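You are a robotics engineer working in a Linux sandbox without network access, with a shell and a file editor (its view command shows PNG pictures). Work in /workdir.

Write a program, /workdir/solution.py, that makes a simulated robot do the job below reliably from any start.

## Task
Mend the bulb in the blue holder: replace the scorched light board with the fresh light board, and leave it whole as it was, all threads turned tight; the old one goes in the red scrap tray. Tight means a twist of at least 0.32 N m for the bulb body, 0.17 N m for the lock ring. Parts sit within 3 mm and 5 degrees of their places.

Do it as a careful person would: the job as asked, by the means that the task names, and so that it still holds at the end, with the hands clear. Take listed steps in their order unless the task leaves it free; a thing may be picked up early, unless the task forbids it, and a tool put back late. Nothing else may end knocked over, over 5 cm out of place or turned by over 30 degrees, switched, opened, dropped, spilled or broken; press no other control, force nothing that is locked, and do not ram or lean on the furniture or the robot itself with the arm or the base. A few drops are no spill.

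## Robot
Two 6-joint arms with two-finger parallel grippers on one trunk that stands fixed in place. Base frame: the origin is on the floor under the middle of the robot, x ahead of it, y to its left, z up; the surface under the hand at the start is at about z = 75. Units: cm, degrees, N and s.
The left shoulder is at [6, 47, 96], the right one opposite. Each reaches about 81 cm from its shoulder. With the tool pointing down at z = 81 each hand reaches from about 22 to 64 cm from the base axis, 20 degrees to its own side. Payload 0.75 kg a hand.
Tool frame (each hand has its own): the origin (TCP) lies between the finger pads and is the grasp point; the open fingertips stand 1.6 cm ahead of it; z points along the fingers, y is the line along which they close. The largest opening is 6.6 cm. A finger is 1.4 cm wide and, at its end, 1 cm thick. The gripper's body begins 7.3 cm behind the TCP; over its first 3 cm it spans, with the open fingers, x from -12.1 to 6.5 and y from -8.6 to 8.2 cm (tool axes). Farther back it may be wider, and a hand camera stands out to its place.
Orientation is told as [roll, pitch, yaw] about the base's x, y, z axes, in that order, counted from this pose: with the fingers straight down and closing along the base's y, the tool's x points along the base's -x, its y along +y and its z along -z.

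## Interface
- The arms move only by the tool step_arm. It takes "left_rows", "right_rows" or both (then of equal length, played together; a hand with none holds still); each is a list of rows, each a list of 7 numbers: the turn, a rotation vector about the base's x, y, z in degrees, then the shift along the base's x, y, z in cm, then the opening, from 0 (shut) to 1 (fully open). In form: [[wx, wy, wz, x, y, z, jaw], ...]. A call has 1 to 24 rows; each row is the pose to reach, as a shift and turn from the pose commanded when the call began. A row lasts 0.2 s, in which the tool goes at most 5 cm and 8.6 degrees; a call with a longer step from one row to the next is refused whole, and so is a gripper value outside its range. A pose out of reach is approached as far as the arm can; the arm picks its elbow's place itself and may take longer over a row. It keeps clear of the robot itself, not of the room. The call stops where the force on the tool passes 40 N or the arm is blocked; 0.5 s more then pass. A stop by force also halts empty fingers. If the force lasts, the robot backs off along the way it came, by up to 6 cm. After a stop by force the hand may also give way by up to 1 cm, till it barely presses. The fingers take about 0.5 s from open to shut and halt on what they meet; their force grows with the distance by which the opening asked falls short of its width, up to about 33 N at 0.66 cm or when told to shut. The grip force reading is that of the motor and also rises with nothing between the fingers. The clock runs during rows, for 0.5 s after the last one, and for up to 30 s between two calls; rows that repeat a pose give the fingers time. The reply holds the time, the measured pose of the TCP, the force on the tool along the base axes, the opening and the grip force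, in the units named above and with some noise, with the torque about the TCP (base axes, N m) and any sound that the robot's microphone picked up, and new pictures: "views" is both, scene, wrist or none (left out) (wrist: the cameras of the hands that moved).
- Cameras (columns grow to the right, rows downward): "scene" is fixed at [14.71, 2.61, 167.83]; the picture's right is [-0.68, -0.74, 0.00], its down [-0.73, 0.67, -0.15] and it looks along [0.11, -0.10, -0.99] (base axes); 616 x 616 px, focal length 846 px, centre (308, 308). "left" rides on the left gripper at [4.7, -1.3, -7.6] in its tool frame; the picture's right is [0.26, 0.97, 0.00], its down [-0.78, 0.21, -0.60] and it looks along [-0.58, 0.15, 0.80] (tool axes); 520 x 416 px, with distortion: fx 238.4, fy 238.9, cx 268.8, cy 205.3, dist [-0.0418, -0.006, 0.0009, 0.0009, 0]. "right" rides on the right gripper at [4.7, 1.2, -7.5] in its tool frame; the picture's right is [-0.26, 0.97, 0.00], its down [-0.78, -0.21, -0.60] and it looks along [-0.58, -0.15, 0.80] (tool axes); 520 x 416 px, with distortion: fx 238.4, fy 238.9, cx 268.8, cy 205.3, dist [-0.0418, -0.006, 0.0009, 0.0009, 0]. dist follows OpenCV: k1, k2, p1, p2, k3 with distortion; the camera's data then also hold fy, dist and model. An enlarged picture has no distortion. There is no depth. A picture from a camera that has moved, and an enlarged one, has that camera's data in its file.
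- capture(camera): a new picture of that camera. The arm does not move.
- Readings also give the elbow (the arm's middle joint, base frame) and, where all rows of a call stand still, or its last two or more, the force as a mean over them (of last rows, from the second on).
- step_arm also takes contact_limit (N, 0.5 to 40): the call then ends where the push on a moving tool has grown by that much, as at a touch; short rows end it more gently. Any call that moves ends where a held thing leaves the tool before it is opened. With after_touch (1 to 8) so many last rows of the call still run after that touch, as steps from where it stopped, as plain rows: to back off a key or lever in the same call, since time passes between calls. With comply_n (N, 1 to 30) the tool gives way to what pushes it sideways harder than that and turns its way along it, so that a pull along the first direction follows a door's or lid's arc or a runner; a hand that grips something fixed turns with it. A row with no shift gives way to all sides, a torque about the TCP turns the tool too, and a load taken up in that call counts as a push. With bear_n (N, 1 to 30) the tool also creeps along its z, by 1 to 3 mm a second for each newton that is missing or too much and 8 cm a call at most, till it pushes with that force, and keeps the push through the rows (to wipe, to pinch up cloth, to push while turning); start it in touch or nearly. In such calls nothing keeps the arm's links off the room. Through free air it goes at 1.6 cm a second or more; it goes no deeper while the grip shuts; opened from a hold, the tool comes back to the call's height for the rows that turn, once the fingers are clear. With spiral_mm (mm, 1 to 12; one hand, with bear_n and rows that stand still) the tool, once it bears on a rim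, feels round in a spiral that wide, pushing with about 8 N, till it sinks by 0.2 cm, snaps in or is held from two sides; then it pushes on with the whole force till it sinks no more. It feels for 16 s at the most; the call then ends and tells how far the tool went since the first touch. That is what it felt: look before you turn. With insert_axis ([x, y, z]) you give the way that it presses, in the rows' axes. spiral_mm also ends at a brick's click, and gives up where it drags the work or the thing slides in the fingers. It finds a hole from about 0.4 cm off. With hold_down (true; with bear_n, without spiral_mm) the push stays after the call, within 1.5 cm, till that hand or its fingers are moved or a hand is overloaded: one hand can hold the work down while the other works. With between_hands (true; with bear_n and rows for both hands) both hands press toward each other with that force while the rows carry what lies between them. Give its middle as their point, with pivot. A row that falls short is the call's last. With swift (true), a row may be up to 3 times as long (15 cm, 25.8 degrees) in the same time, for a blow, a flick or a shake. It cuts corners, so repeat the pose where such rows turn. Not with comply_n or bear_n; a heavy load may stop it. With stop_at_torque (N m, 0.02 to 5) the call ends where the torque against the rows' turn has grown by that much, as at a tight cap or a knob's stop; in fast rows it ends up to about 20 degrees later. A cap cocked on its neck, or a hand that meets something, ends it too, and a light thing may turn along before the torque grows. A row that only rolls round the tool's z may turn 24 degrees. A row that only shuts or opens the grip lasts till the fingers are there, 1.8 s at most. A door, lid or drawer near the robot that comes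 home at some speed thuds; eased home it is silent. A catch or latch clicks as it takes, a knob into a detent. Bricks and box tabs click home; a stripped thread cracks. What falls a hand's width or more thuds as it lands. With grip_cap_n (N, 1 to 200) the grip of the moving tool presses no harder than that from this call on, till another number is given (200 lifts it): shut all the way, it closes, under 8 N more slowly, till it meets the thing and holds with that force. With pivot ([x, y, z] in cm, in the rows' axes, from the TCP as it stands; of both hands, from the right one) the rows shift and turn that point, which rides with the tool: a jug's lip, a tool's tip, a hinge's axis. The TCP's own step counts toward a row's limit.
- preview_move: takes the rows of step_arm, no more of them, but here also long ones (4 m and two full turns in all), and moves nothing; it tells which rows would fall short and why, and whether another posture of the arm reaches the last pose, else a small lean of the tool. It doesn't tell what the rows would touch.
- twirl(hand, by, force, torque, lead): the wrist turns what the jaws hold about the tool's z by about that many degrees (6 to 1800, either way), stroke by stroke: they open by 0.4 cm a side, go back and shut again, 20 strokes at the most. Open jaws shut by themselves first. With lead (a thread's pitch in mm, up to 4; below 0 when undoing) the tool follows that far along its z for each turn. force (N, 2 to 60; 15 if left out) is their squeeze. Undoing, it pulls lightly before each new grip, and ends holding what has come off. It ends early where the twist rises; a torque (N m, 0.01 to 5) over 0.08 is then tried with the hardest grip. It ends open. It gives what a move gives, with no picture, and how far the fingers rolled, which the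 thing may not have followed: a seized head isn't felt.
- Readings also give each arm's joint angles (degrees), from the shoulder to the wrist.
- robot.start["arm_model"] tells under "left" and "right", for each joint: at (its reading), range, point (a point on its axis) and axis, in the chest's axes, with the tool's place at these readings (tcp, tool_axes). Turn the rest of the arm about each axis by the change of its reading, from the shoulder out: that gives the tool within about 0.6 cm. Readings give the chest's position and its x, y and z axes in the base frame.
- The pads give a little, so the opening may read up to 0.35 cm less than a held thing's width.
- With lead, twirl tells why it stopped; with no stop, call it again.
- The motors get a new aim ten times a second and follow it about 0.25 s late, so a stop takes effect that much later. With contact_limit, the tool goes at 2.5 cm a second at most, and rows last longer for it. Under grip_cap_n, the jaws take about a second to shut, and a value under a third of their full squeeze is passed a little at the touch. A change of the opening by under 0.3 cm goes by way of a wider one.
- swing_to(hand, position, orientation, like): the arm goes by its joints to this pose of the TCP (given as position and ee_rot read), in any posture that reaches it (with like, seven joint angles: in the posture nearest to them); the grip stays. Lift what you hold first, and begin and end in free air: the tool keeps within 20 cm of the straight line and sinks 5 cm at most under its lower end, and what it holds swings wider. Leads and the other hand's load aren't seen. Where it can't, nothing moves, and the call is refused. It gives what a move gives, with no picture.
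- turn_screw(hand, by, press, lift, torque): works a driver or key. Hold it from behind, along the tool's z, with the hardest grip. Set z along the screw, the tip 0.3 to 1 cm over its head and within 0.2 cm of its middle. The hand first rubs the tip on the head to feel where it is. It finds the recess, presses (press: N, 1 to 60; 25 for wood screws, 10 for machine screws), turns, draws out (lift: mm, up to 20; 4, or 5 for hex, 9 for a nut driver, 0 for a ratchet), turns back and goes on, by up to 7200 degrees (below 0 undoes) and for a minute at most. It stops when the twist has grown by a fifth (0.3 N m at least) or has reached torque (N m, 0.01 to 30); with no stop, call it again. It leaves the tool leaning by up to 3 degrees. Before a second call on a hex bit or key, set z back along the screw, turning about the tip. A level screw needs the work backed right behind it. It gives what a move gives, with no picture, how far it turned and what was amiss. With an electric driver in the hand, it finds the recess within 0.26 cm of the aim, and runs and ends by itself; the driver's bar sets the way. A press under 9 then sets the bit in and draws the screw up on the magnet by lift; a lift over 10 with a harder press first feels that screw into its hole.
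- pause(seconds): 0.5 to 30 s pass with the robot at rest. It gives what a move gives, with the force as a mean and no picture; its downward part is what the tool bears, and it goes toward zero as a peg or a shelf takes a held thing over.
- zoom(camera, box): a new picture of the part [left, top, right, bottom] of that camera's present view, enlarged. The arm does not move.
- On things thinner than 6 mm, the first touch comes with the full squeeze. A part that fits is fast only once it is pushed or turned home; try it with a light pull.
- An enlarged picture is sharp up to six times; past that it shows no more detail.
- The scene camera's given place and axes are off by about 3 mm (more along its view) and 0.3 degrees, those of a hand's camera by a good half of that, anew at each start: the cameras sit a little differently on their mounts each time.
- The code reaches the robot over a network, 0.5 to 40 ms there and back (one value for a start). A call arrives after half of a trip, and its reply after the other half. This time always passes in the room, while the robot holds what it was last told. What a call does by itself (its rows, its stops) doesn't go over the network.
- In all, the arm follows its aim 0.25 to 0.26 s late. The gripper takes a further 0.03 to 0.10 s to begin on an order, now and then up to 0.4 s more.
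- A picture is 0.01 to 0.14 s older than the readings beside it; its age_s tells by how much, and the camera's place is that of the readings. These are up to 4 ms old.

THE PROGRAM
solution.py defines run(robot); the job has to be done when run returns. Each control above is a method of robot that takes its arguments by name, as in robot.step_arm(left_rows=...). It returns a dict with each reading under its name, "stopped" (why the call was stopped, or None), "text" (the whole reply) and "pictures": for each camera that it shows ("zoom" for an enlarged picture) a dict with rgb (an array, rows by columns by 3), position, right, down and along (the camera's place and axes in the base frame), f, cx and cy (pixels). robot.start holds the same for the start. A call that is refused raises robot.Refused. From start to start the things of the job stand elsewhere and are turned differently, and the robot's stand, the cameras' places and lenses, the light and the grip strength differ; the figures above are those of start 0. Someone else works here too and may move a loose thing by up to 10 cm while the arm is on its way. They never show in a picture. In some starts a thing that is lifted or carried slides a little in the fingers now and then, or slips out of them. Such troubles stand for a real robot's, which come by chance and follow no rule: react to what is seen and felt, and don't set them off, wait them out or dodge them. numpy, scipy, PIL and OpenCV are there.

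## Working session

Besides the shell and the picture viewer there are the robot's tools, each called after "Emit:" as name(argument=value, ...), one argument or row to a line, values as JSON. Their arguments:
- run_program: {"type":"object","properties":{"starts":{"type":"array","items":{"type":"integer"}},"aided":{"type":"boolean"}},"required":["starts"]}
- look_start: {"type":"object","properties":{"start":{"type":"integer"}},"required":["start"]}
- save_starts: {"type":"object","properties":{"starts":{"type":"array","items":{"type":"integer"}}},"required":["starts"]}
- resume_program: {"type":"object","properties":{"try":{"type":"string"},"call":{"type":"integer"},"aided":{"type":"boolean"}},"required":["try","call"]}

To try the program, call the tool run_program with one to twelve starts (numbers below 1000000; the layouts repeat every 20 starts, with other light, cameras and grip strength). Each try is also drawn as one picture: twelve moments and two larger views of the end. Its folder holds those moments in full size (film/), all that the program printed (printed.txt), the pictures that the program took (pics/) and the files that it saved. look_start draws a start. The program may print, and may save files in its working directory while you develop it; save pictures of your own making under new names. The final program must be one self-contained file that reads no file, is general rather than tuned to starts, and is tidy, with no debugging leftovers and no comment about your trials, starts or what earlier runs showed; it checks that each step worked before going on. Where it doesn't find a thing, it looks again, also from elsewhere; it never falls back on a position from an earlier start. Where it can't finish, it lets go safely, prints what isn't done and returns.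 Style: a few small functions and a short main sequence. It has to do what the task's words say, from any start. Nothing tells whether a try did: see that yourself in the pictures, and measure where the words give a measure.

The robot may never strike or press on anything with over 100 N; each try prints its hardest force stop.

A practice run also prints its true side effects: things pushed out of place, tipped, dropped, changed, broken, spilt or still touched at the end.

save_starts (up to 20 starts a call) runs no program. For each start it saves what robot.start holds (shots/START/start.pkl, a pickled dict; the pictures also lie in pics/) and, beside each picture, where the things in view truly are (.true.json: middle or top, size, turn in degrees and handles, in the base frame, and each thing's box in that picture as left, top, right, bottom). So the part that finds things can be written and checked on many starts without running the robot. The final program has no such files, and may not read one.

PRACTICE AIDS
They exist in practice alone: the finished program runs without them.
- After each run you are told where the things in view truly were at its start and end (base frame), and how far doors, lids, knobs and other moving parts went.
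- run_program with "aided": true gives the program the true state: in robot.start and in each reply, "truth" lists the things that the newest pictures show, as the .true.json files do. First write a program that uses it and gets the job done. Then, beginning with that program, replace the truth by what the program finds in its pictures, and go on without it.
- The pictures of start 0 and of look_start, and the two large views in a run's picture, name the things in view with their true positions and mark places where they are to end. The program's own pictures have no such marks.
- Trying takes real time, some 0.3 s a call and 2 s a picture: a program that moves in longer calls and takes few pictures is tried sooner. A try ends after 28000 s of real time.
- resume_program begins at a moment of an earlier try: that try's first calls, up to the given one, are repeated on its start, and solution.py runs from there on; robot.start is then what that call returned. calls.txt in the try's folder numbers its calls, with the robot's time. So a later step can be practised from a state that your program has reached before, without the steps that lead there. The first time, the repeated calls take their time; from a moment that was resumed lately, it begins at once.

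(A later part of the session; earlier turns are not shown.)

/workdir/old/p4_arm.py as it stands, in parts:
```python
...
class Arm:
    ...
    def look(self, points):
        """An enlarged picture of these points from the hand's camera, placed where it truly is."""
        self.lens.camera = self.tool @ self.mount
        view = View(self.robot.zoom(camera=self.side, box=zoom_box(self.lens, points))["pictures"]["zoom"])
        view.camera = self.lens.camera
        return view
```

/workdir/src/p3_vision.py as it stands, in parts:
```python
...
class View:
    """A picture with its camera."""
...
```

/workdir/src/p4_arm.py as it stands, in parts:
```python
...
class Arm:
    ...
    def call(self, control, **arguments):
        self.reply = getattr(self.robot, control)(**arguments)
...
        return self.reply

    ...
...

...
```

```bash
        return nudge(self.reading, self.error)

    @property
    def width(self):
        return float(self.sense("gripper_width"))

    @property
    def twist(self):
        """The tool's yaw from the arm's own plane, which the last joint sets."""
        return self.sense("joint angles")[-1] * np.sign(self.axes[-1, 2])

    @property
    def joints(self):
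        """The joint readings, refined by the finer pose reading."""
        angles = self.sense("joint angles")[JOINTS]
        tool, jacobian = self.forward(angles)
        weights = np.repeat([3.0, 1.0], 3)
        system = np.vstack([jacobian * weights[:, None], np.eye(6)])
        return angles + np.linalg.lstsq(system, np.r_[gap(tool, self.reading) * weights, np.zeros(6)], rcond=None)[0]

    def forward(self, angles):
        """The tool's pose as it would be read at these joint angles, and the Jacobian."""
        chain, axes, pivots = np.eye(4), [], []
        for axis, pivot, angle in zip(self.axes, self.pivots, angles - self.zero):
            axes.append(chain[:3, :3] @ axis)
            pivots.append(place(chain, pivot))
            spin = turn(axis * angle)
            chain = chain @ pose(pivot - spin @ pivot, spin)
        tool = chain @ self.home
        return tool, np.vstack([np.radians(np.cross(axes, tool[:3, 3] - pivots).T), np.transpose(axes)])

    def inverse(self, reading, angles):
        for _ in range(12):
            tool, jacobian = self.forward(angles)
            miss = gap(tool, reading)
            if length(miss) < 0.002:
                break
            step = np.linalg.solve(jacobian.T @ jacobian + 1e-5 * np.eye(6), jacobian.T @ miss)
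            angles = angles + step / max(1.0, np.abs(step).max() / 15)
            angles[2] = max(angles[2], 3.0)
        return angles

    def bearing(self, point):
        return np.degrees(np.arctan2(point[1] - self.shoulder[1], point[0] - self.shoulder[0]))

    def over(self, point, twist):
        return upright(point, self.bearing(point) + twist)

    def within_reach(self, goal, pivot=0.0):
        """The pose, leaning no more than it must about the point so far ahead of the TCP."""
        ahead = lift(pivot)
        axis = turn((0, 0, self.bearing(goal[:3, 3]))) @ (0, -1, 0)
        for lean in np.arange(0, 45, 0.5):
            leaning = nudge(goal @ ahead, np.r_[0, 0, 0, axis * lean]) @ np.linalg.inv(ahead)
            if length(place(nudge(leaning, -self.error), self.wrist) - self.shoulder) < self.reach:
                break
        return leaning

    def stretch(self, points, height):
        """About how many degrees the tool must lean to reach points (x, y); below 0 there is reach to spare."""
        wrists = np.asarray(points)[..., :2] - self.shoulder[:2] + place(nudge(upright((0, 0, 0), 0), -self.error),
                                                                         self.wrist)[:2]
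        rise = height - self.wrist[2] - self.shoulder[2]
        return np.degrees((np.linalg.norm(wrists, axis=-1) - np.sqrt(self.reach ** 2 - rise ** 2)) / -self.wrist[2])

    def call(self, control, **arguments):
        self.reply = getattr(self.robot, control)(**arguments)
        self.sounds += self.reply.get("heard") or ""
        return self.reply

    def play(self, steps, **options):
        """Send rows, given as steps from the commanded pose."""
        rows = [[float(v) for v in (*step[3:], *step[:3], self.jaw)] for step in steps]
        stopped = self.call("step_arm", **{self.side + "_rows": rows}, **options)["stopped"] or ""
        self.aim = self.reading[:3, :3] if "left the" in stopped else turn(steps[-1][3:]) @ self.aim
        return not stopped

    def shift(self, step, pace=3.0, **options):
        """Move by a step in a straight line, pace cm a row, taking up each joint's lag on the way."""
        step = np.r_[step, np.zeros(6 - len(step))]
        count = int(np.clip(np.ceil(max(length(step[:3]) / pace, length(step[3:]) / 6)), 1, 24))
        first = angles = turned = self.joints
        origin, jacobian = self.forward(first)
        lag, slack, way, steps = self.lag, jacobian @ self.lag, np.zeros(6), []
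        for share in np.arange(1, count + 1) / count:
            angles = self.inverse(nudge(origin, step * share), angles)
            going = np.abs(angles - turned) > (0.03, 0.05, 0.08, 0.12, 0.12, 0.3)
            way = np.where(going, np.sign(angles - turned), way)
            lag = np.where(going & (way * lag < PLAY), way * PLAY, lag)
            turned = np.where(going, angles, turned)
            steps.append(gap(origin, nudge(nudge(origin, step * share), self.forward(angles)[1] @ lag - slack)))
        done = self.play(steps, **options)
        last = self.joints
        moved = np.abs(last - first) > (0.1, 0.2, 0.25, 0.3, 0.35, 0.3)
        way = np.where(np.abs(last - first) < 3, np.sign(last - first), way)
        lag = lag + angles - last
        self.lag = np.where(moved, way * PLAY, np.clip(lag, -2 * PLAY, 2 * PLAY) if done else np.clip(lag, -PLAY, PLAY))
        return done

    def way_to(self, goal):
        return gap(self.reading, nudge(self.within_reach(goal), -self.error))

    def move(self, goal, pace=3.0, **options):
        return self.shift(self.way_to(goal), pace, **options)

    def settle(self, goal, within=0.1, pace=2.0):
        """Move to a pose and correct until the tool rests within so many cm of it, sideways."""
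        for attempt in range(16):
            miss, allowed = self.way_to(goal), within * (1 + attempt / 10)
            if length(miss[:2]) < allowed and abs(miss[2]) < 1.5 * allowed and length(miss[3:]) < 0.4 + 4 * allowed:
                return
            self.shift(miss * (1 if length(miss[:3]) > 0.5 else 0.75), pace)

    def roll(self, angle, rise=0.0, pace=20.0, **options):
        """Turn the last joint alone, clockwise as seen from behind the hand."""
        count = int(np.clip(np.ceil(abs(angle) / pace), 1, 24))
        self.lag[5] = -PLAY[5] * np.sign(angle * self.axes[-1, 2])
        return self.play([np.r_[0, 0, rise, self.aim[:, 2] * angle] * (k + 1) / count for k in range(count)], **options)

    def travel(self, goal, height):
        """Go to a pose by way of a height that is clear of everything."""
        if self.tool[2, 3] < height - 0.7:
            self.move(lift(height - self.tool[2, 3]) @ self.tool)
        spin = self.twist - wrap(heading(goal) - self.bearing(goal[:3, 3]))
        if abs(spin) > 25:
            self.roll(spin)
        self.move(lift(max(0.0, height - goal[2, 3])) @ goal)
        if goal[2, 3] < height - 0.7:
            self.move(goal)

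    def lower(self, goal, force=6.0):
        """Go gently down to a pose; tells whether the tool came to press on something first."""
        for _ in range(4):
            stopped = not self.move(goal, 0.25, contact_limit=force)
            if self.sense("ft_force")[2] > force * 0.75 or not stopped:
                break
        return stopped

    def open(self, width=FULL_OPEN):
        self.jaw, self.load = width / FULL_OPEN, None
        if abs(self.width - width) > 0.15:
            self.play([np.zeros(6)] * 2)

    def grip(self, part, force=20):
        """Shut the fingers; tells whether they hold the part."""
        self.jaw, self.load = 0.0, part
        self.held = part and part.in_hand
        self.play([np.zeros(6)] * 2, grip_cap_n=force)
        return self.holds(part)

    def holds(self, part):
        if self.load and abs(self.width - self.load.width) > 0.45:
            self.load = None
        return self.load is part

    def look(self, points, past_load=True):
        """An enlarged picture of these points from the hand's camera, placed where it truly is."""
        self.lens.camera = self.tool @ self.mount
        view = View(self.call("zoom", camera=self.side, box=zoom_box(self.lens, points))["pictures"]["zoom"])
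        view.camera = self.mount
        carried = [place(self.held, self.load.points * 1.08)] if self.load and past_load else []
        view.blind = view.mask(fingers(self.width) + carried)
        view.camera = self.tool @ self.mount
        return view

    def check_load(self):
        """See how the load now sits in the fingers; tells whether it is still there."""
        if not (self.load and self.holds(self.load)):
            return False
        view = self.look(around(self.tool @ self.held, 4.0), past_load=False)
        view.camera = self.mount
        held, shares = fit(view, self.load.model, self.held, (0.2, 0.06, 0.2, 1, 3, 0.01), 0.6)
        if shares[-1] > 0.4:
            self.held = held
        return True

    def carrying(self, frame):
        """The tool's pose that brings the load to a frame."""
        return frame @ np.linalg.inv(self.held)
E
cat > src/p5_bench.py <<'E'


# ---------------------------------------------------------------- the bench

class Bench:
    """The arms and cameras, and what is known of the things on the bench."""

    SIZE = (22, 36)          # how far from the holder things are sought, in x and y

    def __init__(self, robot):
        self.scene, self.arms = SceneCamera(robot), [Arm(robot, "left"), Arm(robot, "right")]
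        self.holder, self.worker, self.busy = None, None, list(self.arms)
        self.places, self.clutter, self.top = {}, np.zeros((0, 2)), BULB_TOP

    def other(self, arm):
        return self.arms[arm is self.arms[0]]

    def rest(self, arm):
        if arm in self.busy:
            arm.travel(arm.over((27, np.sign(arm.shoulder[1]) * 41, 102), 0), self.top + 4)
            self.busy.remove(arm)

    def go(self, arm, goal):
        """Take one arm to a pose, over the bulb, with the other out of its way."""
        self.rest(self.other(arm))
        self.busy = [arm]
        arm.travel(goal, self.top + 4)

    def eyes(self):
        """The cameras that overlook the bench, one viewpoint after another."""
        loaded = [arm for arm in self.arms if arm.load]
        if not loaded:
            for arm in self.arms:
                self.rest(arm)
            if self.holder is not None:
                self.clutter = not_mat(self.scene.look(self.area()), self.holder, self.SIZE)
        yield self.scene
        x, y = (38, 0) if self.holder is None else self.holder[:2, 3]
        for arm in loaded or self.arms:
            for twist in (0, 120, -120):
                self.go(arm, arm.over((x - 3, y + np.sign(arm.shoulder[1]) * 12, TABLE + 21), twist))
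                yield arm

    def area(self):
        return sheet(self.holder[:2, 3], self.SIZE, TABLE, 4).reshape(-1, 3)

    def find_holder(self):
        for eye in self.eyes():
            grid = sheet((40, 0), (24, 32), RIM + 1.6)
            for point in round_things(eye.look(grid.reshape(-1, 3)), grid):
                view = eye.look(place(pose(point), block((-7, 7), (-7, 7), (-11, 3))))
                fits = [fit(view, WHOLE_BULB[::2], standing((*point[:2], RIM), yaw), (2, 2, 0.3, 1, 1, 15), 1.5)
                        for yaw in (0, 30, -30)]
                frame, shares = max(fits, key=lambda found: sum(found[1]))
                if min(shares) > 0.55:
                    self.holder = standing((*frame[:2, 3], RIM), heading(frame))
                    return
        raise Trouble("the bulb in its holder is nowhere to be seen")

    def where(self, part):
        """Where a loose part lies: as last seen, else as a search finds it."""
        if part not in self.places:
            self.places[part] = self.search(part)
        return self.places[part]

    def search(self, part):
        for eye in self.eyes():
            for guess in candidates(eye.look(self.area()), part, self.holder[:2, 3], self.SIZE):
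                frame = recognise(eye.look(around(guess, 8 if part is TRAY else 5)), part, guess)
                if frame is not None:
                    return frame
        raise Trouble(f"the {part.name} is nowhere to be seen")

    def spy(self, arm, part):
        """Look from close by at a part where it was last seen; its pose, or None if it has gone."""
        guess = self.places.pop(part)
        frame = recognise(arm.look(around(guess, 8 if part is TRAY else 4.8)), part, guess)
        if frame is not None:
            self.places[part] = frame
        return frame

    def clear_of(self, point):
        """The clutter without what stands at this point."""
        return self.clutter[np.linalg.norm(self.clutter - point[:2], axis=1) > 3.9]

    def best_yaw(self, arm, part, point):
        """The yaw at which the hand, at a part on the bench, keeps clearest of all else."""
        clutter = cKDTree(self.clear_of(point))
        tips = block((-0.7, 0.7), np.outer((-1, 1), part.opening / 2 + np.array([0.8, 1.8])).ravel(), (TIP,))

        def merit(twist):
            tool = arm.within_reach(arm.over(point + (0, 0, part.grasp), twist))
            hand = place(tool, HAND)
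            beside = np.linalg.norm(hand[:, :2] - self.holder[:2, 3], axis=1) - 3
            room = min(np.maximum(beside, hand[:, 2] - self.top).min(), hand[:, 0].min() - CHEST)
            room = min(room, 2) + min(clutter.query(place(tool, tips)[:, :2])[0].min(), 1.5)
            return room - 0.002 * abs(twist - arm.twist)

        return arm.bearing(point) + max(range(-150, 151, 10), key=merit)

    def free_spot(self, arms):
        """A bare place on the mat near the holder that these arms reach."""
        spots = sheet(self.holder[:2, 3], (9, 20), TABLE, 0.5).reshape(-1, 3)
        room = cKDTree(self.clutter).query(spots[:, :2])[0]
        distance = np.linalg.norm(spots[:, :2] - self.holder[:2, 3], axis=1)
        stretch = np.max([arm.stretch(spots, TABLE + 2) for arm in arms], axis=0)
        merit = (np.minimum(room, 4.8) - 0.12 * np.maximum(stretch + 1, 0) - 0.004 * stretch - 0.04 * distance
                 - 0.5 * np.maximum(11 - distance, 0) - 0.5 * np.maximum(CHEST + 9 - spots[:, 0], 0))
        merit[(room < 3.3) | (stretch > 2 * MAX_LEAN)] = -np.inf
        if np.isinf(merit.max()):
            raise Trouble("there is no room on the mat to put a part down")
        return spots[merit.argmax()]

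    def seat(self, part, yaw, rise=0.0):
        return standing(self.holder[:3, 3] + (0, 0, part.seat + rise), yaw)


# ---------------------------------------------------------------- calibrating the arms on the bulb

def calibrate(bench, arm):
    """Find the error of an arm's pose reading and its camera's true place from views of the bulb."""
    holder, mount, readings, cameras = bench.holder, arm.mount, [], []

    def misfit(errors):
        misses = [gap(nudge(reading, errors[:6]) @ nudge(mount, errors[6:]), camera) / np.repeat((0.03, 0.12), 3)
                  for reading, camera in zip(readings, cameras)]
        return np.r_[np.concatenate(misses), errors[6:] / 0.25]

    for twist in (0, 0, 140, 70, -70, -140):
        goal = arm.within_reach(arm.over(holder[:3, 3] + (0, 0, 8.5 if readings else 11), twist), 9)
        bench.go(arm, goal)
        view = arm.look(place(holder, np.r_[block((-6, 6), (-6, 6), (-8,)), lathe((4.2, 0), (3.7, 3))]))
        frame = holder if readings else fit(view, WHOLE_BULB[::2], holder, (1, 1, 0.7, 4, 4, 3), 3.5)[0]
        frame, shares = fit(view, WHOLE_BULB, frame, (0.5, 0.5, 0.4, 2, 2, 2), 0.8)
        if min(shares[0], shares[2]) > 0.6:
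            readings.append(arm.reading)
            cameras.append(holder @ np.linalg.inv(frame) @ view.camera)
            recent = slice(1 if len(readings) > 1 else 0, None)
            errors = least_squares(misfit, np.r_[arm.error, np.zeros(6)], loss="soft_l1").x
            arm.error, arm.mount = errors[:6], nudge(mount, errors[6:])
    if len(readings) < 3:
        raise Trouble(f"the {arm.side} hand's camera doesn't make out the bulb")


def feel_height(bench, arm):
    """Touch the top of the dome with shut fingers, to learn the camera's height over their tips."""
    touch = arm.over((*bench.holder[:2, 3], BULB_TOP + TIP), 0)
    bench.go(arm, lift(2) @ touch)
    arm.grip(None)
    arm.settle(lift(1) @ touch, 0.15)
    if arm.lower(lift(-0.9) @ touch):
        excess = arm.tool[2, 3] - touch[2, 3]
        arm.error[2] -= excess
        arm.mount[2, 3] -= excess
    arm.move(lift(2) @ touch)


# ---------------------------------------------------------------- moving parts about the bench

def fetch(bench, arm, part):
    """Pick a part up where it was last seen; tells whether it is in the hand."""
    frame = bench.where(part)
    yaw = bench.best_yaw(arm, part, frame[:3, 3])

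    def grasp(height):
        return upright(frame[:3, 3] + (0, 0, part.grasp + height), yaw)

    arm.open(part.opening)
    bench.go(arm, grasp(7))
    for height in (7, 2.2):
        arm.settle(grasp(height), 0.06 * height + 0.05)
        frame = bench.spy(arm, part)
        if frame is None:
            return False
    del bench.places[part]
    arm.settle(grasp(2))
    if arm.lower(grasp(0)) and arm.tool[2, 3] > grasp(0.6)[2, 3]:
        return False
    arm.settle(grasp(0), 0.15, 1)
    if arm.grip(part):
        bench.clutter = bench.clear_of(frame[:3, 3])
        arm.move(grasp(3), 1)
    if not arm.holds(part):
        arm.open(part.opening)
    return arm.holds(part)


def set_down(bench, arm, point, yaw):
    """Lower the load on to a point and let go; tells whether it came to rest there."""
    part = arm.load
    if not arm.check_load():
        return False
    goal = arm.carrying(standing(point, yaw))
    arm.settle(lift(4.6) @ goal, 0.3)
    if not arm.lower(lift(-1.0) @ goal) or not arm.holds(part) or arm.tool[2, 3] > goal[2, 3] + 0.9:
        return False
    bench.places[part] = pose((*(arm.tool @ arm.held)[:2, 3], point[2]))
    arm.open(part.opening)
    arm.move(lift(4) @ arm.tool, 1)
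    return True


def park(bench, arm, arms):
    """Put an arm's load down on the mat, within reach of these arms."""
    part = arm.load
    for _ in range(TRIES):
        spot = bench.free_spot(arms)
        yaw = bench.best_yaw(arm, part, spot)
        bench.clutter = np.vstack([bench.clutter, (spot + lathe((1.5, 0), (3, 0)))[:, :2]])
        bench.go(arm, arm.carrying(standing(spot + (0, 0, 5.5), yaw)))
        if set_down(bench, arm, spot, yaw) or not arm.holds(part):
            return
    raise Trouble(f"the {part.name} can't be put down")


def pick_up(bench, arm, part):
    """Get a part into this hand, by way of the other one if it lies too far off."""
    other = bench.other(arm)
    for _ in range(2 * TRIES):
        if arm.holds(part):
            return
        if other.holds(part):
            park(bench, other, bench.arms)
        mine, theirs = (hand.stretch(bench.where(part)[:2, 3], TABLE + 2) for hand in (arm, other))
        fetch(bench, other if mine > max(theirs, 2 * MAX_LEAN) else arm, part)
    raise Trouble(f"the {part.name} can't be picked up")
E
cat > src/p6_job.py <<'E'


# ---------------------------------------------------------------- working on the bulb

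def on_bulb(bench, part):
    """Look at the bulb from above: the pose of the part on it, or None if it isn't there."""
    arm = bench.worker
    arm.open()
    bench.go(arm, arm.over((*bench.holder[:2, 3], bench.top + 4), np.clip(arm.twist, -150, 150)))
    seat = bench.seat(part, 0)
    frame, shares = fit(arm.look(around(seat)), part.model, seat, (0.15, 0.15, 0.15, 1.5, 1.5, 0.01), 0.4)
    return frame if min(shares) > 0.45 else None


def seated(bench, part):
    frame = on_bulb(bench, part)
    return frame is not None and length(gap(bench.seat(part, 0), frame)[:3]) < 0.25 and tilt(frame) < 4


def take_hold(bench, part, twist, rise=0.0, force=20):
    """Grip a part that sits on the bulb, with the hand's axis on the bulb's."""
    arm = bench.worker
    grasp = arm.over(bench.holder[:3, 3] + (0, 0, part.seat + part.grasp + rise), twist)
    arm.open(part.opening)
    if length(arm.way_to(grasp)[:3]) > 1:
        bench.go(arm, lift(bench.top + 4 - grasp[2, 3]) @ grasp)
        arm.settle(lift(2) @ grasp, 0.15)
    elif abs(arm.twist - twist) > 10:
        arm.roll(arm.twist - twist)
    arm.settle(grasp, 0.08, 1)
    return arm.grip(part, force)


def pull_free(arm, part):
    """Pull gently upward; tells whether the part came along."""
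    goal = lift(1.2) @ arm.tool
    for _ in range(3):
        if arm.move(goal, 0.1, contact_limit=14):
            return arm.holds(part)
        if arm.sense("ft_force")[2] < -13:
            break
    return False


def unscrew(bench):
    """Turn the ring back, stroke by stroke, until it comes off; tells whether it did."""
    arm = bench.worker
    for stroke in range(5):
        rise = min(THREAD, stroke * PITCH * 0.9)
        if not take_hold(bench, RING, -160, rise, 30):
            return False
        arm.roll(-20, pace=4)
        arm.roll(-300, PITCH * 0.9, 15)
        if pull_free(arm, RING):
            return True
    return False


def take_off(bench, part):
    """Take a part off the bulb; it ends in the worker's hand unless it slips on the way."""
    arm = bench.worker
    for _ in range(TRIES):
        if part is RING:
            unscrew(bench)
        elif take_hold(bench, part, np.clip(arm.twist, -120, 120)):
            pull_free(arm, part)
        if arm.holds(part):
            arm.move(lift(POST_TOP + 4 - arm.tool[2, 3]) @ arm.tool, 1)
        if arm.holds(part) or on_bulb(bench, part) is None:
            bench.top = RIM if part is OLD else POST_TOP
            return
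    raise Trouble(f"the {part.name} doesn't come off")


def put_aside(bench, part):
    take_off(bench, part)
    if bench.worker.holds(part):
        park(bench, bench.worker, [bench.worker])


def in_tray(bench):
    offset = place(np.linalg.inv(bench.where(TRAY)), bench.where(OLD)[:3, 3])
    return abs(offset[0]) < 3 and abs(offset[1]) < 2


def scrap(bench):
    """Lay the scorched board in the tray."""
    for _ in range(TRIES):
        point = bench.where(TRAY)[:3, 3]
        arm = min(bench.arms, key=lambda hand: max(hand.stretch(point, TABLE + 3), MAX_LEAN) - hand.holds(OLD))
        pick_up(bench, arm, OLD)
        yaw = bench.best_yaw(arm, OLD, point)
        bench.go(arm, arm.carrying(standing(point + (0, 0, 10), yaw)))
        tray = bench.spy(arm, TRAY)
        if tray is not None and set_down(bench, arm, tray[:3, 3] + (0, 0, TRAY_FLOOR), yaw):
            bench.spy(arm, OLD)
        if not arm.holds(OLD) and in_tray(bench):
            return
    raise Trouble("the scorched board isn't in the tray")


def offer(bench, part, rise, twist):
    """Bring a part to just over the bulb, on its axis; tells whether it is still in the hand."""
    arm = bench.worker
    pick_up(bench, arm, part)
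    yaw = arm.bearing(bench.holder[:3, 3]) + twist
    bench.go(arm, arm.carrying(bench.seat(part, yaw, bench.top + 1.7 - RIM - part.seat)))
    for height in (rise + 1.2, rise):
        if not arm.check_load():
            return None
        arm.settle(arm.carrying(bench.seat(part, yaw, height)), 0.06 if height == rise else 0.15, 1)
    return yaw if arm.holds(part) else None


def press_in(bench, part, clearance):
    """Press a part on to the bulb till it snaps home."""
    arm = bench.worker
    for _ in range(TRIES):
        yaw = offer(bench, part, clearance, 0)
        arm.sounds = ""
        for depth in (0.1, 0.2, 0.3) if yaw is not None else ():
            arm.shift((0, 0, (bench.seat(part, yaw, -depth) - arm.tool @ arm.held)[2, 3]), 0.12, contact_limit=20)
            if "snap" in arm.sounds or arm.sense("ft_force")[2] > 20:
                break
        if "snap" in arm.sounds:
            bench.top = BULB_TOP if part is DOME else POST_TOP
            if seated(bench, part):
                return
        elif arm.holds(part):
            arm.shift((0, 0, 1.5), 0.5)
    raise Trouble(f"the {part.name} doesn't snap home")


def tighten(bench):
    """Turn the ring on until the twist is reached; tells how many degrees that took, None if it never is."""
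    arm, turned = bench.worker, 0.0
    for _ in range(4):
        if not take_hold(bench, RING, 160, max(0.0, THREAD - PITCH * turned / 360), 200):
            return None
        arm.shift((0, 0, -0.08))
        start = arm.twist
        arm.roll(10, pace=5)
        drag = np.clip(arm.sense("moment")[2], 0, 0.15)
        arm.roll(arm.twist + 130, -PITCH * 0.8, 12, stop_at_torque=0.15)
        while arm.twist > -165 and arm.sense("moment")[2] > drag + 0.06:
            arm.roll(3)
            if arm.sense("moment")[2] > drag + TIGHT:
                return turned + start - arm.twist
        turned += start - arm.twist
    return None


def screw_on(bench):
    """Start the ring on its thread and turn it tight."""
    arm = bench.worker
    for _ in range(TRIES):
        yaw = offer(bench, RING, THREAD + 0.5, 150)
        if yaw is None:
            continue
        arm.shift((0, 0, (bench.seat(RING, yaw, THREAD - 0.15) - arm.tool @ arm.held)[2, 3]), 0.12, contact_limit=12)
        arm.roll(30, -0.05, 6)
        turned = tighten(bench)
        if turned is not None and seated(bench, RING):
            return
        take_off(bench, RING)
    raise Trouble("the lock ring doesn't go on tight")


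def prepare(bench):
    """Find the things, choose the arm that works on the bulb and calibrate both."""
    bench.find_holder()
    fresh = bench.where(FRESH)
    bench.where(TRAY)
    for arm in bench.arms:
        calibrate(bench, arm)
    bench.worker = min(bench.arms, key=lambda arm: max(arm.stretch(bench.holder[:2, 3], RIM + 4), -3)
                       + 0.5 * (arm.stretch(fresh[:2, 3], TABLE + 2) > MAX_LEAN))
    feel_height(bench, bench.worker)


def let_go(bench):
    """Put down whatever is held and take both hands clear."""
    for arm in bench.arms:
        if arm.load:
            arm.open()
        bench.rest(arm)


def run(robot):
    bench = Bench(robot)
    steps = [("find the things", lambda: prepare(bench)),
             ("pull the dome off", lambda: put_aside(bench, DOME)),
             ("unscrew the ring", lambda: put_aside(bench, RING)),
             ("pull the scorched board up", lambda: take_off(bench, OLD)),
             ("lay it in the scrap tray", lambda: scrap(bench)),
             ("press the fresh board in", lambda: press_in(bench, FRESH, 0.8)),
             ("screw the ring tight", lambda: screw_on(bench)),
             ("press the dome on", lambda: press_in(bench, DOME, 0.7))]
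    for done, (_, step) in enumerate(steps):
        try:
            step()
        except (Trouble, robot.Refused) as trouble:
            print(f"Stopped: {trouble}. Not done: {'; '.join(name for name, _ in steps[done:])}.")
            break
    let_go(bench)
E
cat > dev/hooks.py <<'E'

# ======== DEV HOOKS
import pickle, sys, traceback
np.set_printoptions(precision=2, suppress=True, linewidth=200)
LOG=[]; G={'depth':0,'t':0,'n':0,'truth':{}}
def say(*a): print('%3d %5.0f '%(G['n'],G['t'])+' '*G['depth']+' '.join(str(x) for x in a))
def short(x):
    if isinstance(x,np.ndarray) and x.shape==(4,4): return '%s t%.1f'%(x[:3,3],tilt(x))
    if isinstance(x,Part): return x.name
    if isinstance(x,Arm): return x.side
    if isinstance(x,(float,np.floating)): return '%.2f'%x
    if isinstance(x,(Bench,View,SceneCamera)): return ''
    if isinstance(x,(list,tuple)): return '['+' '.join(short(y) for y in x)+']'
    return str(x)
def truth(part):
    k={'dome':'milky dome','lock ring':'lock ring','scorched board':'scorched light board','fresh board':'fresh light board','scrap tray':'red scrap tray'}[part.name]
    t=G['truth'].get(k); h={'dome':2.1,'lock ring':.7,'scrap tray':1.1}.get(part.name,1.08)
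    return '' if not t else 'TRUE %s t%s y%s (%d)'%(np.array(t['centre'])-(0,0,h),t['tilt'],t['yaw'],t['n']-G['n'])
def state(a): return 'tool %s tw%.0f F%s Mz%.2f w%.2f'%(short(a.tool),a.twist,a.sense('ft_force'),a.sense('moment')[2],a.width)
def trace(owner,name,after=None,enter=True):
    f=owner[name] if isinstance(owner,dict) else getattr(owner,name)
    def g(*a,**k):
        if enter: say('>',name,*[short(x) for x in a]); G['depth']+=1
        try: r=f(*a,**k)
        finally: G['depth']-=enter
        if after or r is not None: say('<',name,*([] if enter else [short(x) for x in a[:2]]),'=',short(r),after(r,*a,**k) if after else '')
        return r
    owner.__setitem__(name,g) if isinstance(owner,dict) else setattr(owner,name,g)
class Spy:
    def __init__(s,r): s.r=r; s.start=r.start; s.Refused=r.Refused
    def __getattr__(s,n):
        def f(**k):
            try: r=getattr(s.r,n)(**k)
            except s.Refused as e: say('REFUSED',n,e); raise
            G['n']+=1; G['t']=r['t']
            for t in r.get('truth',[]):
                if 'centre' in t: G['truth'][t['name']]=dict(t,n=G['n'])
            if r.get('heard'): say('HEARD',r['heard'])
            if r.get('stopped') and 'as much as was asked' not in r['stopped']: say('STOP',r['stopped'][:150])
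            if 'short' in r['text']: say('TEXT',[l for l in r['text'].split('\n') if 'short' in l][0][:200])
            return r
        return f
_fit=fit
def fit(view,model,guess,spread,reach):
    f,s=_fit(view,model,guess,spread,reach); G['shares']=np.array(s); G['fit']=f
    who=sys._getframe(1).f_code.co_name
    LOG.append(dict(n=G['n'],who=who,png=cv2.imencode('.png',view.rgb)[1] if not LOG or LOG[-1]['n']!=G['n'] else None,blind=np.packbits(view.blind),camera=view.camera.copy(),focal=view.focal,centre=view.centre,guess=guess,spread=spread,reach=reach,fit=f,shares=s,
        model=next((p.name for p in (DOME,RING,FRESH,TRAY) if p.model is model),'bulb%d'%len(model)),truth={k:v for k,v in G['truth'].items() if v['n']==G['n']}))
    if who=='calibrate': say('cal fit',gap(guess,f),np.array(s))
    return f,s
D=globals()
for n in 'prepare take_off scrap press_in screw_on park pick_up fetch set_down unscrew tighten offer'.split():
    if n in D: trace(D,n)
trace(D,'calibrate',lambda r,b,a:'error %s mount %s'%(a.error,gap(np.linalg.inv(a.home)@View(a.robot.start['pictures'][a.side]).camera,a.mount)))
trace(D,'feel_height',lambda r,b,a:'error %s'%a.error)
trace(D,'recognise',lambda r,v,p,g:'fit %s %s %s'%(short(G['fit']),G['shares'],truth(p)),False)
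trace(D,'on_bulb',lambda r,b,p:'fit %s %s %s'%(gap(b.seat(p,0),G['fit']),G['shares'],truth(p)),False)
trace(D,'take_hold',lambda r,b,p,*a,**k:state(b.worker)+' '+truth(p),False)
trace(D,'pull_free',lambda r,a,p:state(a)+' '+truth(p),False)
trace(Bench,'find_holder',lambda r,b:short(b.holder)+' yaw %.1f'%heading(b.holder))
trace(Bench,'search')
trace(Bench,'free_spot',lambda r,b,arms:'room %.1f stretch %s'%(cKDTree(b.clutter).query(r[:2])[0],[round(float(a.stretch(r,77)),1) for a in arms]),False)
trace(Arm,'check_load',lambda r,a:('held %s %s -> %s %s'%(gap(a.load.in_hand,G['fit']),G['shares'],short(a.tool@a.held),truth(a.load))) if r else '',False)
trace(Arm,'lower',lambda r,a,g,*x:state(a),False)
_shift=Arm.shift
def shift(a,step,pace=3.0,**o):
    r=_shift(a,step,pace,**o)
    if len(step)==3: say('push',short(step),state(a),truth(a.load) if a.load else '')
    return r
Arm.shift=shift
_roll=Arm.roll
def roll(a,angle,*x,**o):
    r=_roll(a,angle,*x,**o)
    if a.load is RING and a.tool[2,3]<87.5: say('roll %.0f'%angle,state(a),'aimtilt %.1f'%np.degrees(np.arccos(min(1,a.aim[:,2]@a.reading[:3,2]))),truth(RING),G['truth'].get('bulb body',{}).get('yaw',''))
    return r
Arm.roll=roll
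_run=run
def run(robot):
    try: _run(Spy(robot))
    except Exception: traceback.print_exc(file=sys.stdout)
    pickle.dump(LOG,open('log.pkl','wb'))
    say('END'); print('.'*1400)
E
cat > dev/mk.sh <<'E'
cd /workdir; cat src/p*.py > final.py; cat final.py dev/hooks.py > solution.py; python3 -c "import ast;ast.parse(open('solution.py').read())"
E
sed -i "s/print('.'\*1400)/print(' '*1400)/" dev/hooks.py
sh dev/mk.sh; wc final.py
```

```text
 1026  5438 44974 final.py
```

Emit:
run_program(
  starts=[0],
  aided=true,
)

```text
start 0: the program ran to its end; ended at 7 s after 5 calls; force stops 0; side effects: none; picture: runs/016_start0/film.png
truly, at the start (base frame, cm): bulb body middle [36.0, -4.5, 80.8], turned -90.0 degrees; fresh light board middle [33.1, -18.3, 76.1], turned 46.0 degrees; milky dome middle [36.0, -4.5, 86.6], turned -90.0 degrees; red scrap tray top [39.3, 11.3, 75.4], turned -108.0 degrees; red scrap tray middle [39.3, 11.3, 76.1], turned -108.0 degrees; spring stand iron plug middle [53.7, -14.0, 80.1], turned 90.0 degrees; iron strip switch middle [53.6, -2.5, 78.1], turned to -12.0 degrees (shut -12.0, open 12.0); short stand iron plug middle [53.7, -8.0, 80.1], turned 90.0 degrees; empty bulb housing middle [60.1, 22.8, 76.9], turned 71.0 degrees; worn green sponge middle [66.8, 3.8, 78.0]; spring stand iron cord middle [67.1, -4.8, 78.0]; teal sponge middle [69.7, 11.4, 78.3]; short stand iron cord middle [68.1, -6.3, 77.1]; bottle cap middle [76.6, 10.8, 91.3], turned -90.0 degrees; spare led board middle [72.0, -0.1, 79.3], turned -93.0 degrees; flux brush middle [69.1, -8.9, 77.0], turned -85.0 degrees
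truly, at the end (base frame, cm): bulb body middle [36.0, -4.5, 80.8], turned -90.0 degrees; fresh light board middle [33.1, -18.3, 76.1], turned 46.0 degrees; milky dome middle [36.0, -4.5, 86.6], turned -90.0 degrees; red scrap tray top [39.3, 11.3, 75.4], turned -108.0 degrees; red scrap tray middle [39.3, 11.3, 76.1], turned -108.0 degrees; red probe lead middle [55.5, 56.2, 75.3]; spring stand iron plug middle [53.7, -14.0, 80.1], turned 90.0 degrees
truly, parts that move: iron strip switch turns from -12 (shut) to 12 (open) degrees: -12 at the start, -12 to -12 on the way, -12 at the end
 call last):
  File "solution.py", line 1105, in run
    try: _run(Spy(robot))
         ~~~~^^^^^^^^^^^^
  File "solution.py", line 1022, in run
    step()
    ~~~~^^
  File "solution.py", line 1012, in <lambda>
    steps = [("find the things", lambda: prepare(bench)),
                                         ~~~~~~~^^^^^^^
  File "solution.py", line 1050, in g
    try: r=f(*a,**k)
           ~^^^^^^^^
  File "solution.py", line 992, in prepare
    bench.find_holder()
    ~~~~~~~~~~~~~~~~~^^
  File "solution.py", line 1050, in g
    try: r=f(*a,**k)
           ~^^^^^^^^
  File "solution.py", line 645, in find_holder
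    for point in round_things(eye.look(grid.reshape(-1, 3)), grid):
                              ~~~~~~~~^^^^^^^^^^^^^^^^^^^^^
  File "solution.py", line 383, in look
    return View(self.robot.zoom(camera="scene", box=zoom_box(self.lens, points))["pictures"]["zoom"])
                ~~~~~~~~~~~~~~~^^^^^^^^^^^^^^^^^^^^^^^^^^^^^^^^^^^^^^^^^^^^^^^^^
  File "solution.py", line 1061, in f
    G['n']+=1; G['t']=r['t']
                      ~^^^^^
KeyError: 't'
  5     7 END
```

```bash
cd /workdir && R=$(ls -d runs/* | tail -1); cut -c1-210 $R/printed.txt | head -150
```

```text
  0     0 > prepare 
  0     0  > find_holder 
Traceback (most recent call last):
  File "solution.py", line 1105, in run
    try: _run(Spy(robot))
         ~~~~^^^^^^^^^^^^
  File "solution.py", line 1022, in run
    step()
    ~~~~^^
  File "solution.py", line 1012, in <lambda>
    steps = [("find the things", lambda: prepare(bench)),
                                         ~~~~~~~^^^^^^^
  File "solution.py", line 1050, in g
    try: r=f(*a,**k)
           ~^^^^^^^^
  File "solution.py", line 992, in prepare
    bench.find_holder()
    ~~~~~~~~~~~~~~~~~^^
  File "solution.py", line 1050, in g
    try: r=f(*a,**k)
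           ~^^^^^^^^
  File "solution.py", line 645, in find_holder
    for point in round_things(eye.look(grid.reshape(-1, 3)), grid):
                              ~~~~~~~~^^^^^^^^^^^^^^^^^^^^^
  File "solution.py", line 383, in look
    return View(self.robot.zoom(camera="scene", box=zoom_box(self.lens, points))["pictures"]["zoom"])
                ~~~~~~~~~~~~~~~^^^^^^^^^^^^^^^^^^^^^^^^^^^^^^^^^^^^^^^^^^^^^^^^^
  File "solution.py", line 1061, in f
    G['n']+=1; G['t']=r['t']
                      ~^^^^^
KeyError: 't'
  5     7 END
                                                                                                                                                                                                                  
```

```bash
cd /workdir && python3 - <<'E'
s=open('src/p4_arm.py').read()
s=s.replace('View(self.call("zoom", camera=self.side,','View(self.robot.zoom(camera=self.side,')
s=s.replace('''    def call(self, control, **arguments):
        self.reply = getattr(self.robot, control)(**arguments)
        self.sounds += self.reply.get("heard") or ""
        return self.reply

''','')
s=s.replace('''        stopped = self.call("step_arm", **{self.side + "_rows": rows}, **options)["stopped"] or ""
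''','''        self.reply = self.robot.step_arm(**{self.side + "_rows": rows}, **options)
        self.sounds += self.reply.get("heard") or ""
        stopped = self.reply["stopped"] or ""
''')
open('src/p4_arm.py','w').write(s)
s=open('dev/hooks.py').read()
s=s.replace("G['t']=r['t']","G['t']=r.get('t',G['t'])")
open('dev/hooks.py','w').write(s)
E
sh dev/mk.sh; wc -l src/*
```

```text
   86 src/p1_geom.py
   70 src/p2_const.py
  217 src/p3_vision.py
  219 src/p4_arm.py
  226 src/p5_bench.py
  205 src/p6_job.py
 1023 total
```

Emit:
run_program(
  starts=[0],
  aided=true,
)

```text
start 0: the program ran to its end; ended at 369 s after 306 calls; force stops 0; side effects: none; picture: runs/017_start0/film.png
truly, at the start (base frame, cm): bulb body middle [36.0, -4.5, 80.8], turned -90.0 degrees; fresh light board middle [33.1, -18.3, 76.1], turned 46.0 degrees; milky dome middle [36.0, -4.5, 86.6], turned -90.0 degrees; red scrap tray top [39.3, 11.3, 75.4], turned -108.0 degrees; red scrap tray middle [39.3, 11.3, 76.1], turned -108.0 degrees; spring stand iron plug middle [53.7, -14.0, 80.1], turned 90.0 degrees; iron strip switch middle [53.6, -2.5, 78.1], turned to -12.0 degrees (shut -12.0, open 12.0); short stand iron plug middle [53.7, -8.0, 80.1], turned 90.0 degrees; empty bulb housing middle [60.1, 22.8, 76.9], turned 71.0 degrees; worn green sponge middle [66.8, 3.8, 78.0]; spring stand iron cord middle [67.1, -4.8, 78.0]; teal sponge middle [69.7, 11.4, 78.3]; short stand iron cord middle [68.1, -6.3, 77.1]; bottle cap middle [76.6, 10.8, 91.3], turned -90.0 degrees; spare led board middle [72.0, -0.1, 79.3], turned -93.0 degrees; flux brush middle [69.1, -8.9, 77.0], turned -85.0 degrees
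truly, at the end (base frame, cm): bulb body middle [36.0, -4.5, 80.8], turned -90.0 degrees; fresh light board middle [33.1, -18.3, 76.1], turned 46.0 degrees; lock ring middle [30.2, 9.4, 75.7], turned 69.0 degrees; milky dome middle [27.9, -12.5, 77.1], turned -146.0 degrees; scorched light board middle [27.4, -4.6, 76.1], turned 119.0 degrees; red scrap tray top [39.3, 11.3, 75.4], turned -108.0 degrees; red probe lead middle [55.5, 56.2, 75.3]; red scrap tray middle [39.3, 11.3, 76.1], turned -108.0 degrees; spring stand iron plug middle [53.7, -14.0, 80.1], turned 90.0 degrees
truly, parts that move: iron strip switch turns from -12 (shut) to 12 (open) degrees: -12 at the start, -12 to -12 on the way, -12 at the end
5 75.02] t0.3 [0.92 0.95] TRUE [27.4  -4.6  75.02] t0 y119.0 (0)
289   349   < fetch = False 
289   349   > search  scorched board
295   355    < recognise  scorched board = None fit [ 28.53 -13.9   75.01] t0.0 [0.   0.28] TRUE [27.4  -4.6  75.02] t0 y119.0 (0)
296   355    < recognise  scorched board = None fit [30.57  8.76 75.47] t0.3 [0.   0.59] TRUE [27.4  -4.6  75.02] t0 y119.0 (-1)
297   355    < recognise  scorched board = [27.51 -5.28 75.41] t0.2 fit [27.51 -5.28 75.41] t0.2 [0.95 0.92] TRUE [27.4  -4.6  75.02] t0 y119.0 (0)
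297   355   < search = [27.51 -5.28 75.41] t0.2 
297   355   > fetch  left scorched board
301   362    < recognise  scorched board = [27.75 -5.14 75.08] t0.2 fit [27.75 -5.14 75.08] t0.2 [0.98 0.98] TRUE [27.4  -4.6  75.02] t0 y119.0 (0)
303   363    < recognise  scorched board = None fit [27.7  -5.17 75.02] t0.2 [0.87 0.95] TRUE [27.4  -4.6  75.02] t0 y119.0 (0)
303   363   < fetch = False 
Stopped: the scorched board can't be picked up. Not done: lay it in the scrap tray; press the fresh board in; screw the ring tight; press the dome on.
306   369 END
```

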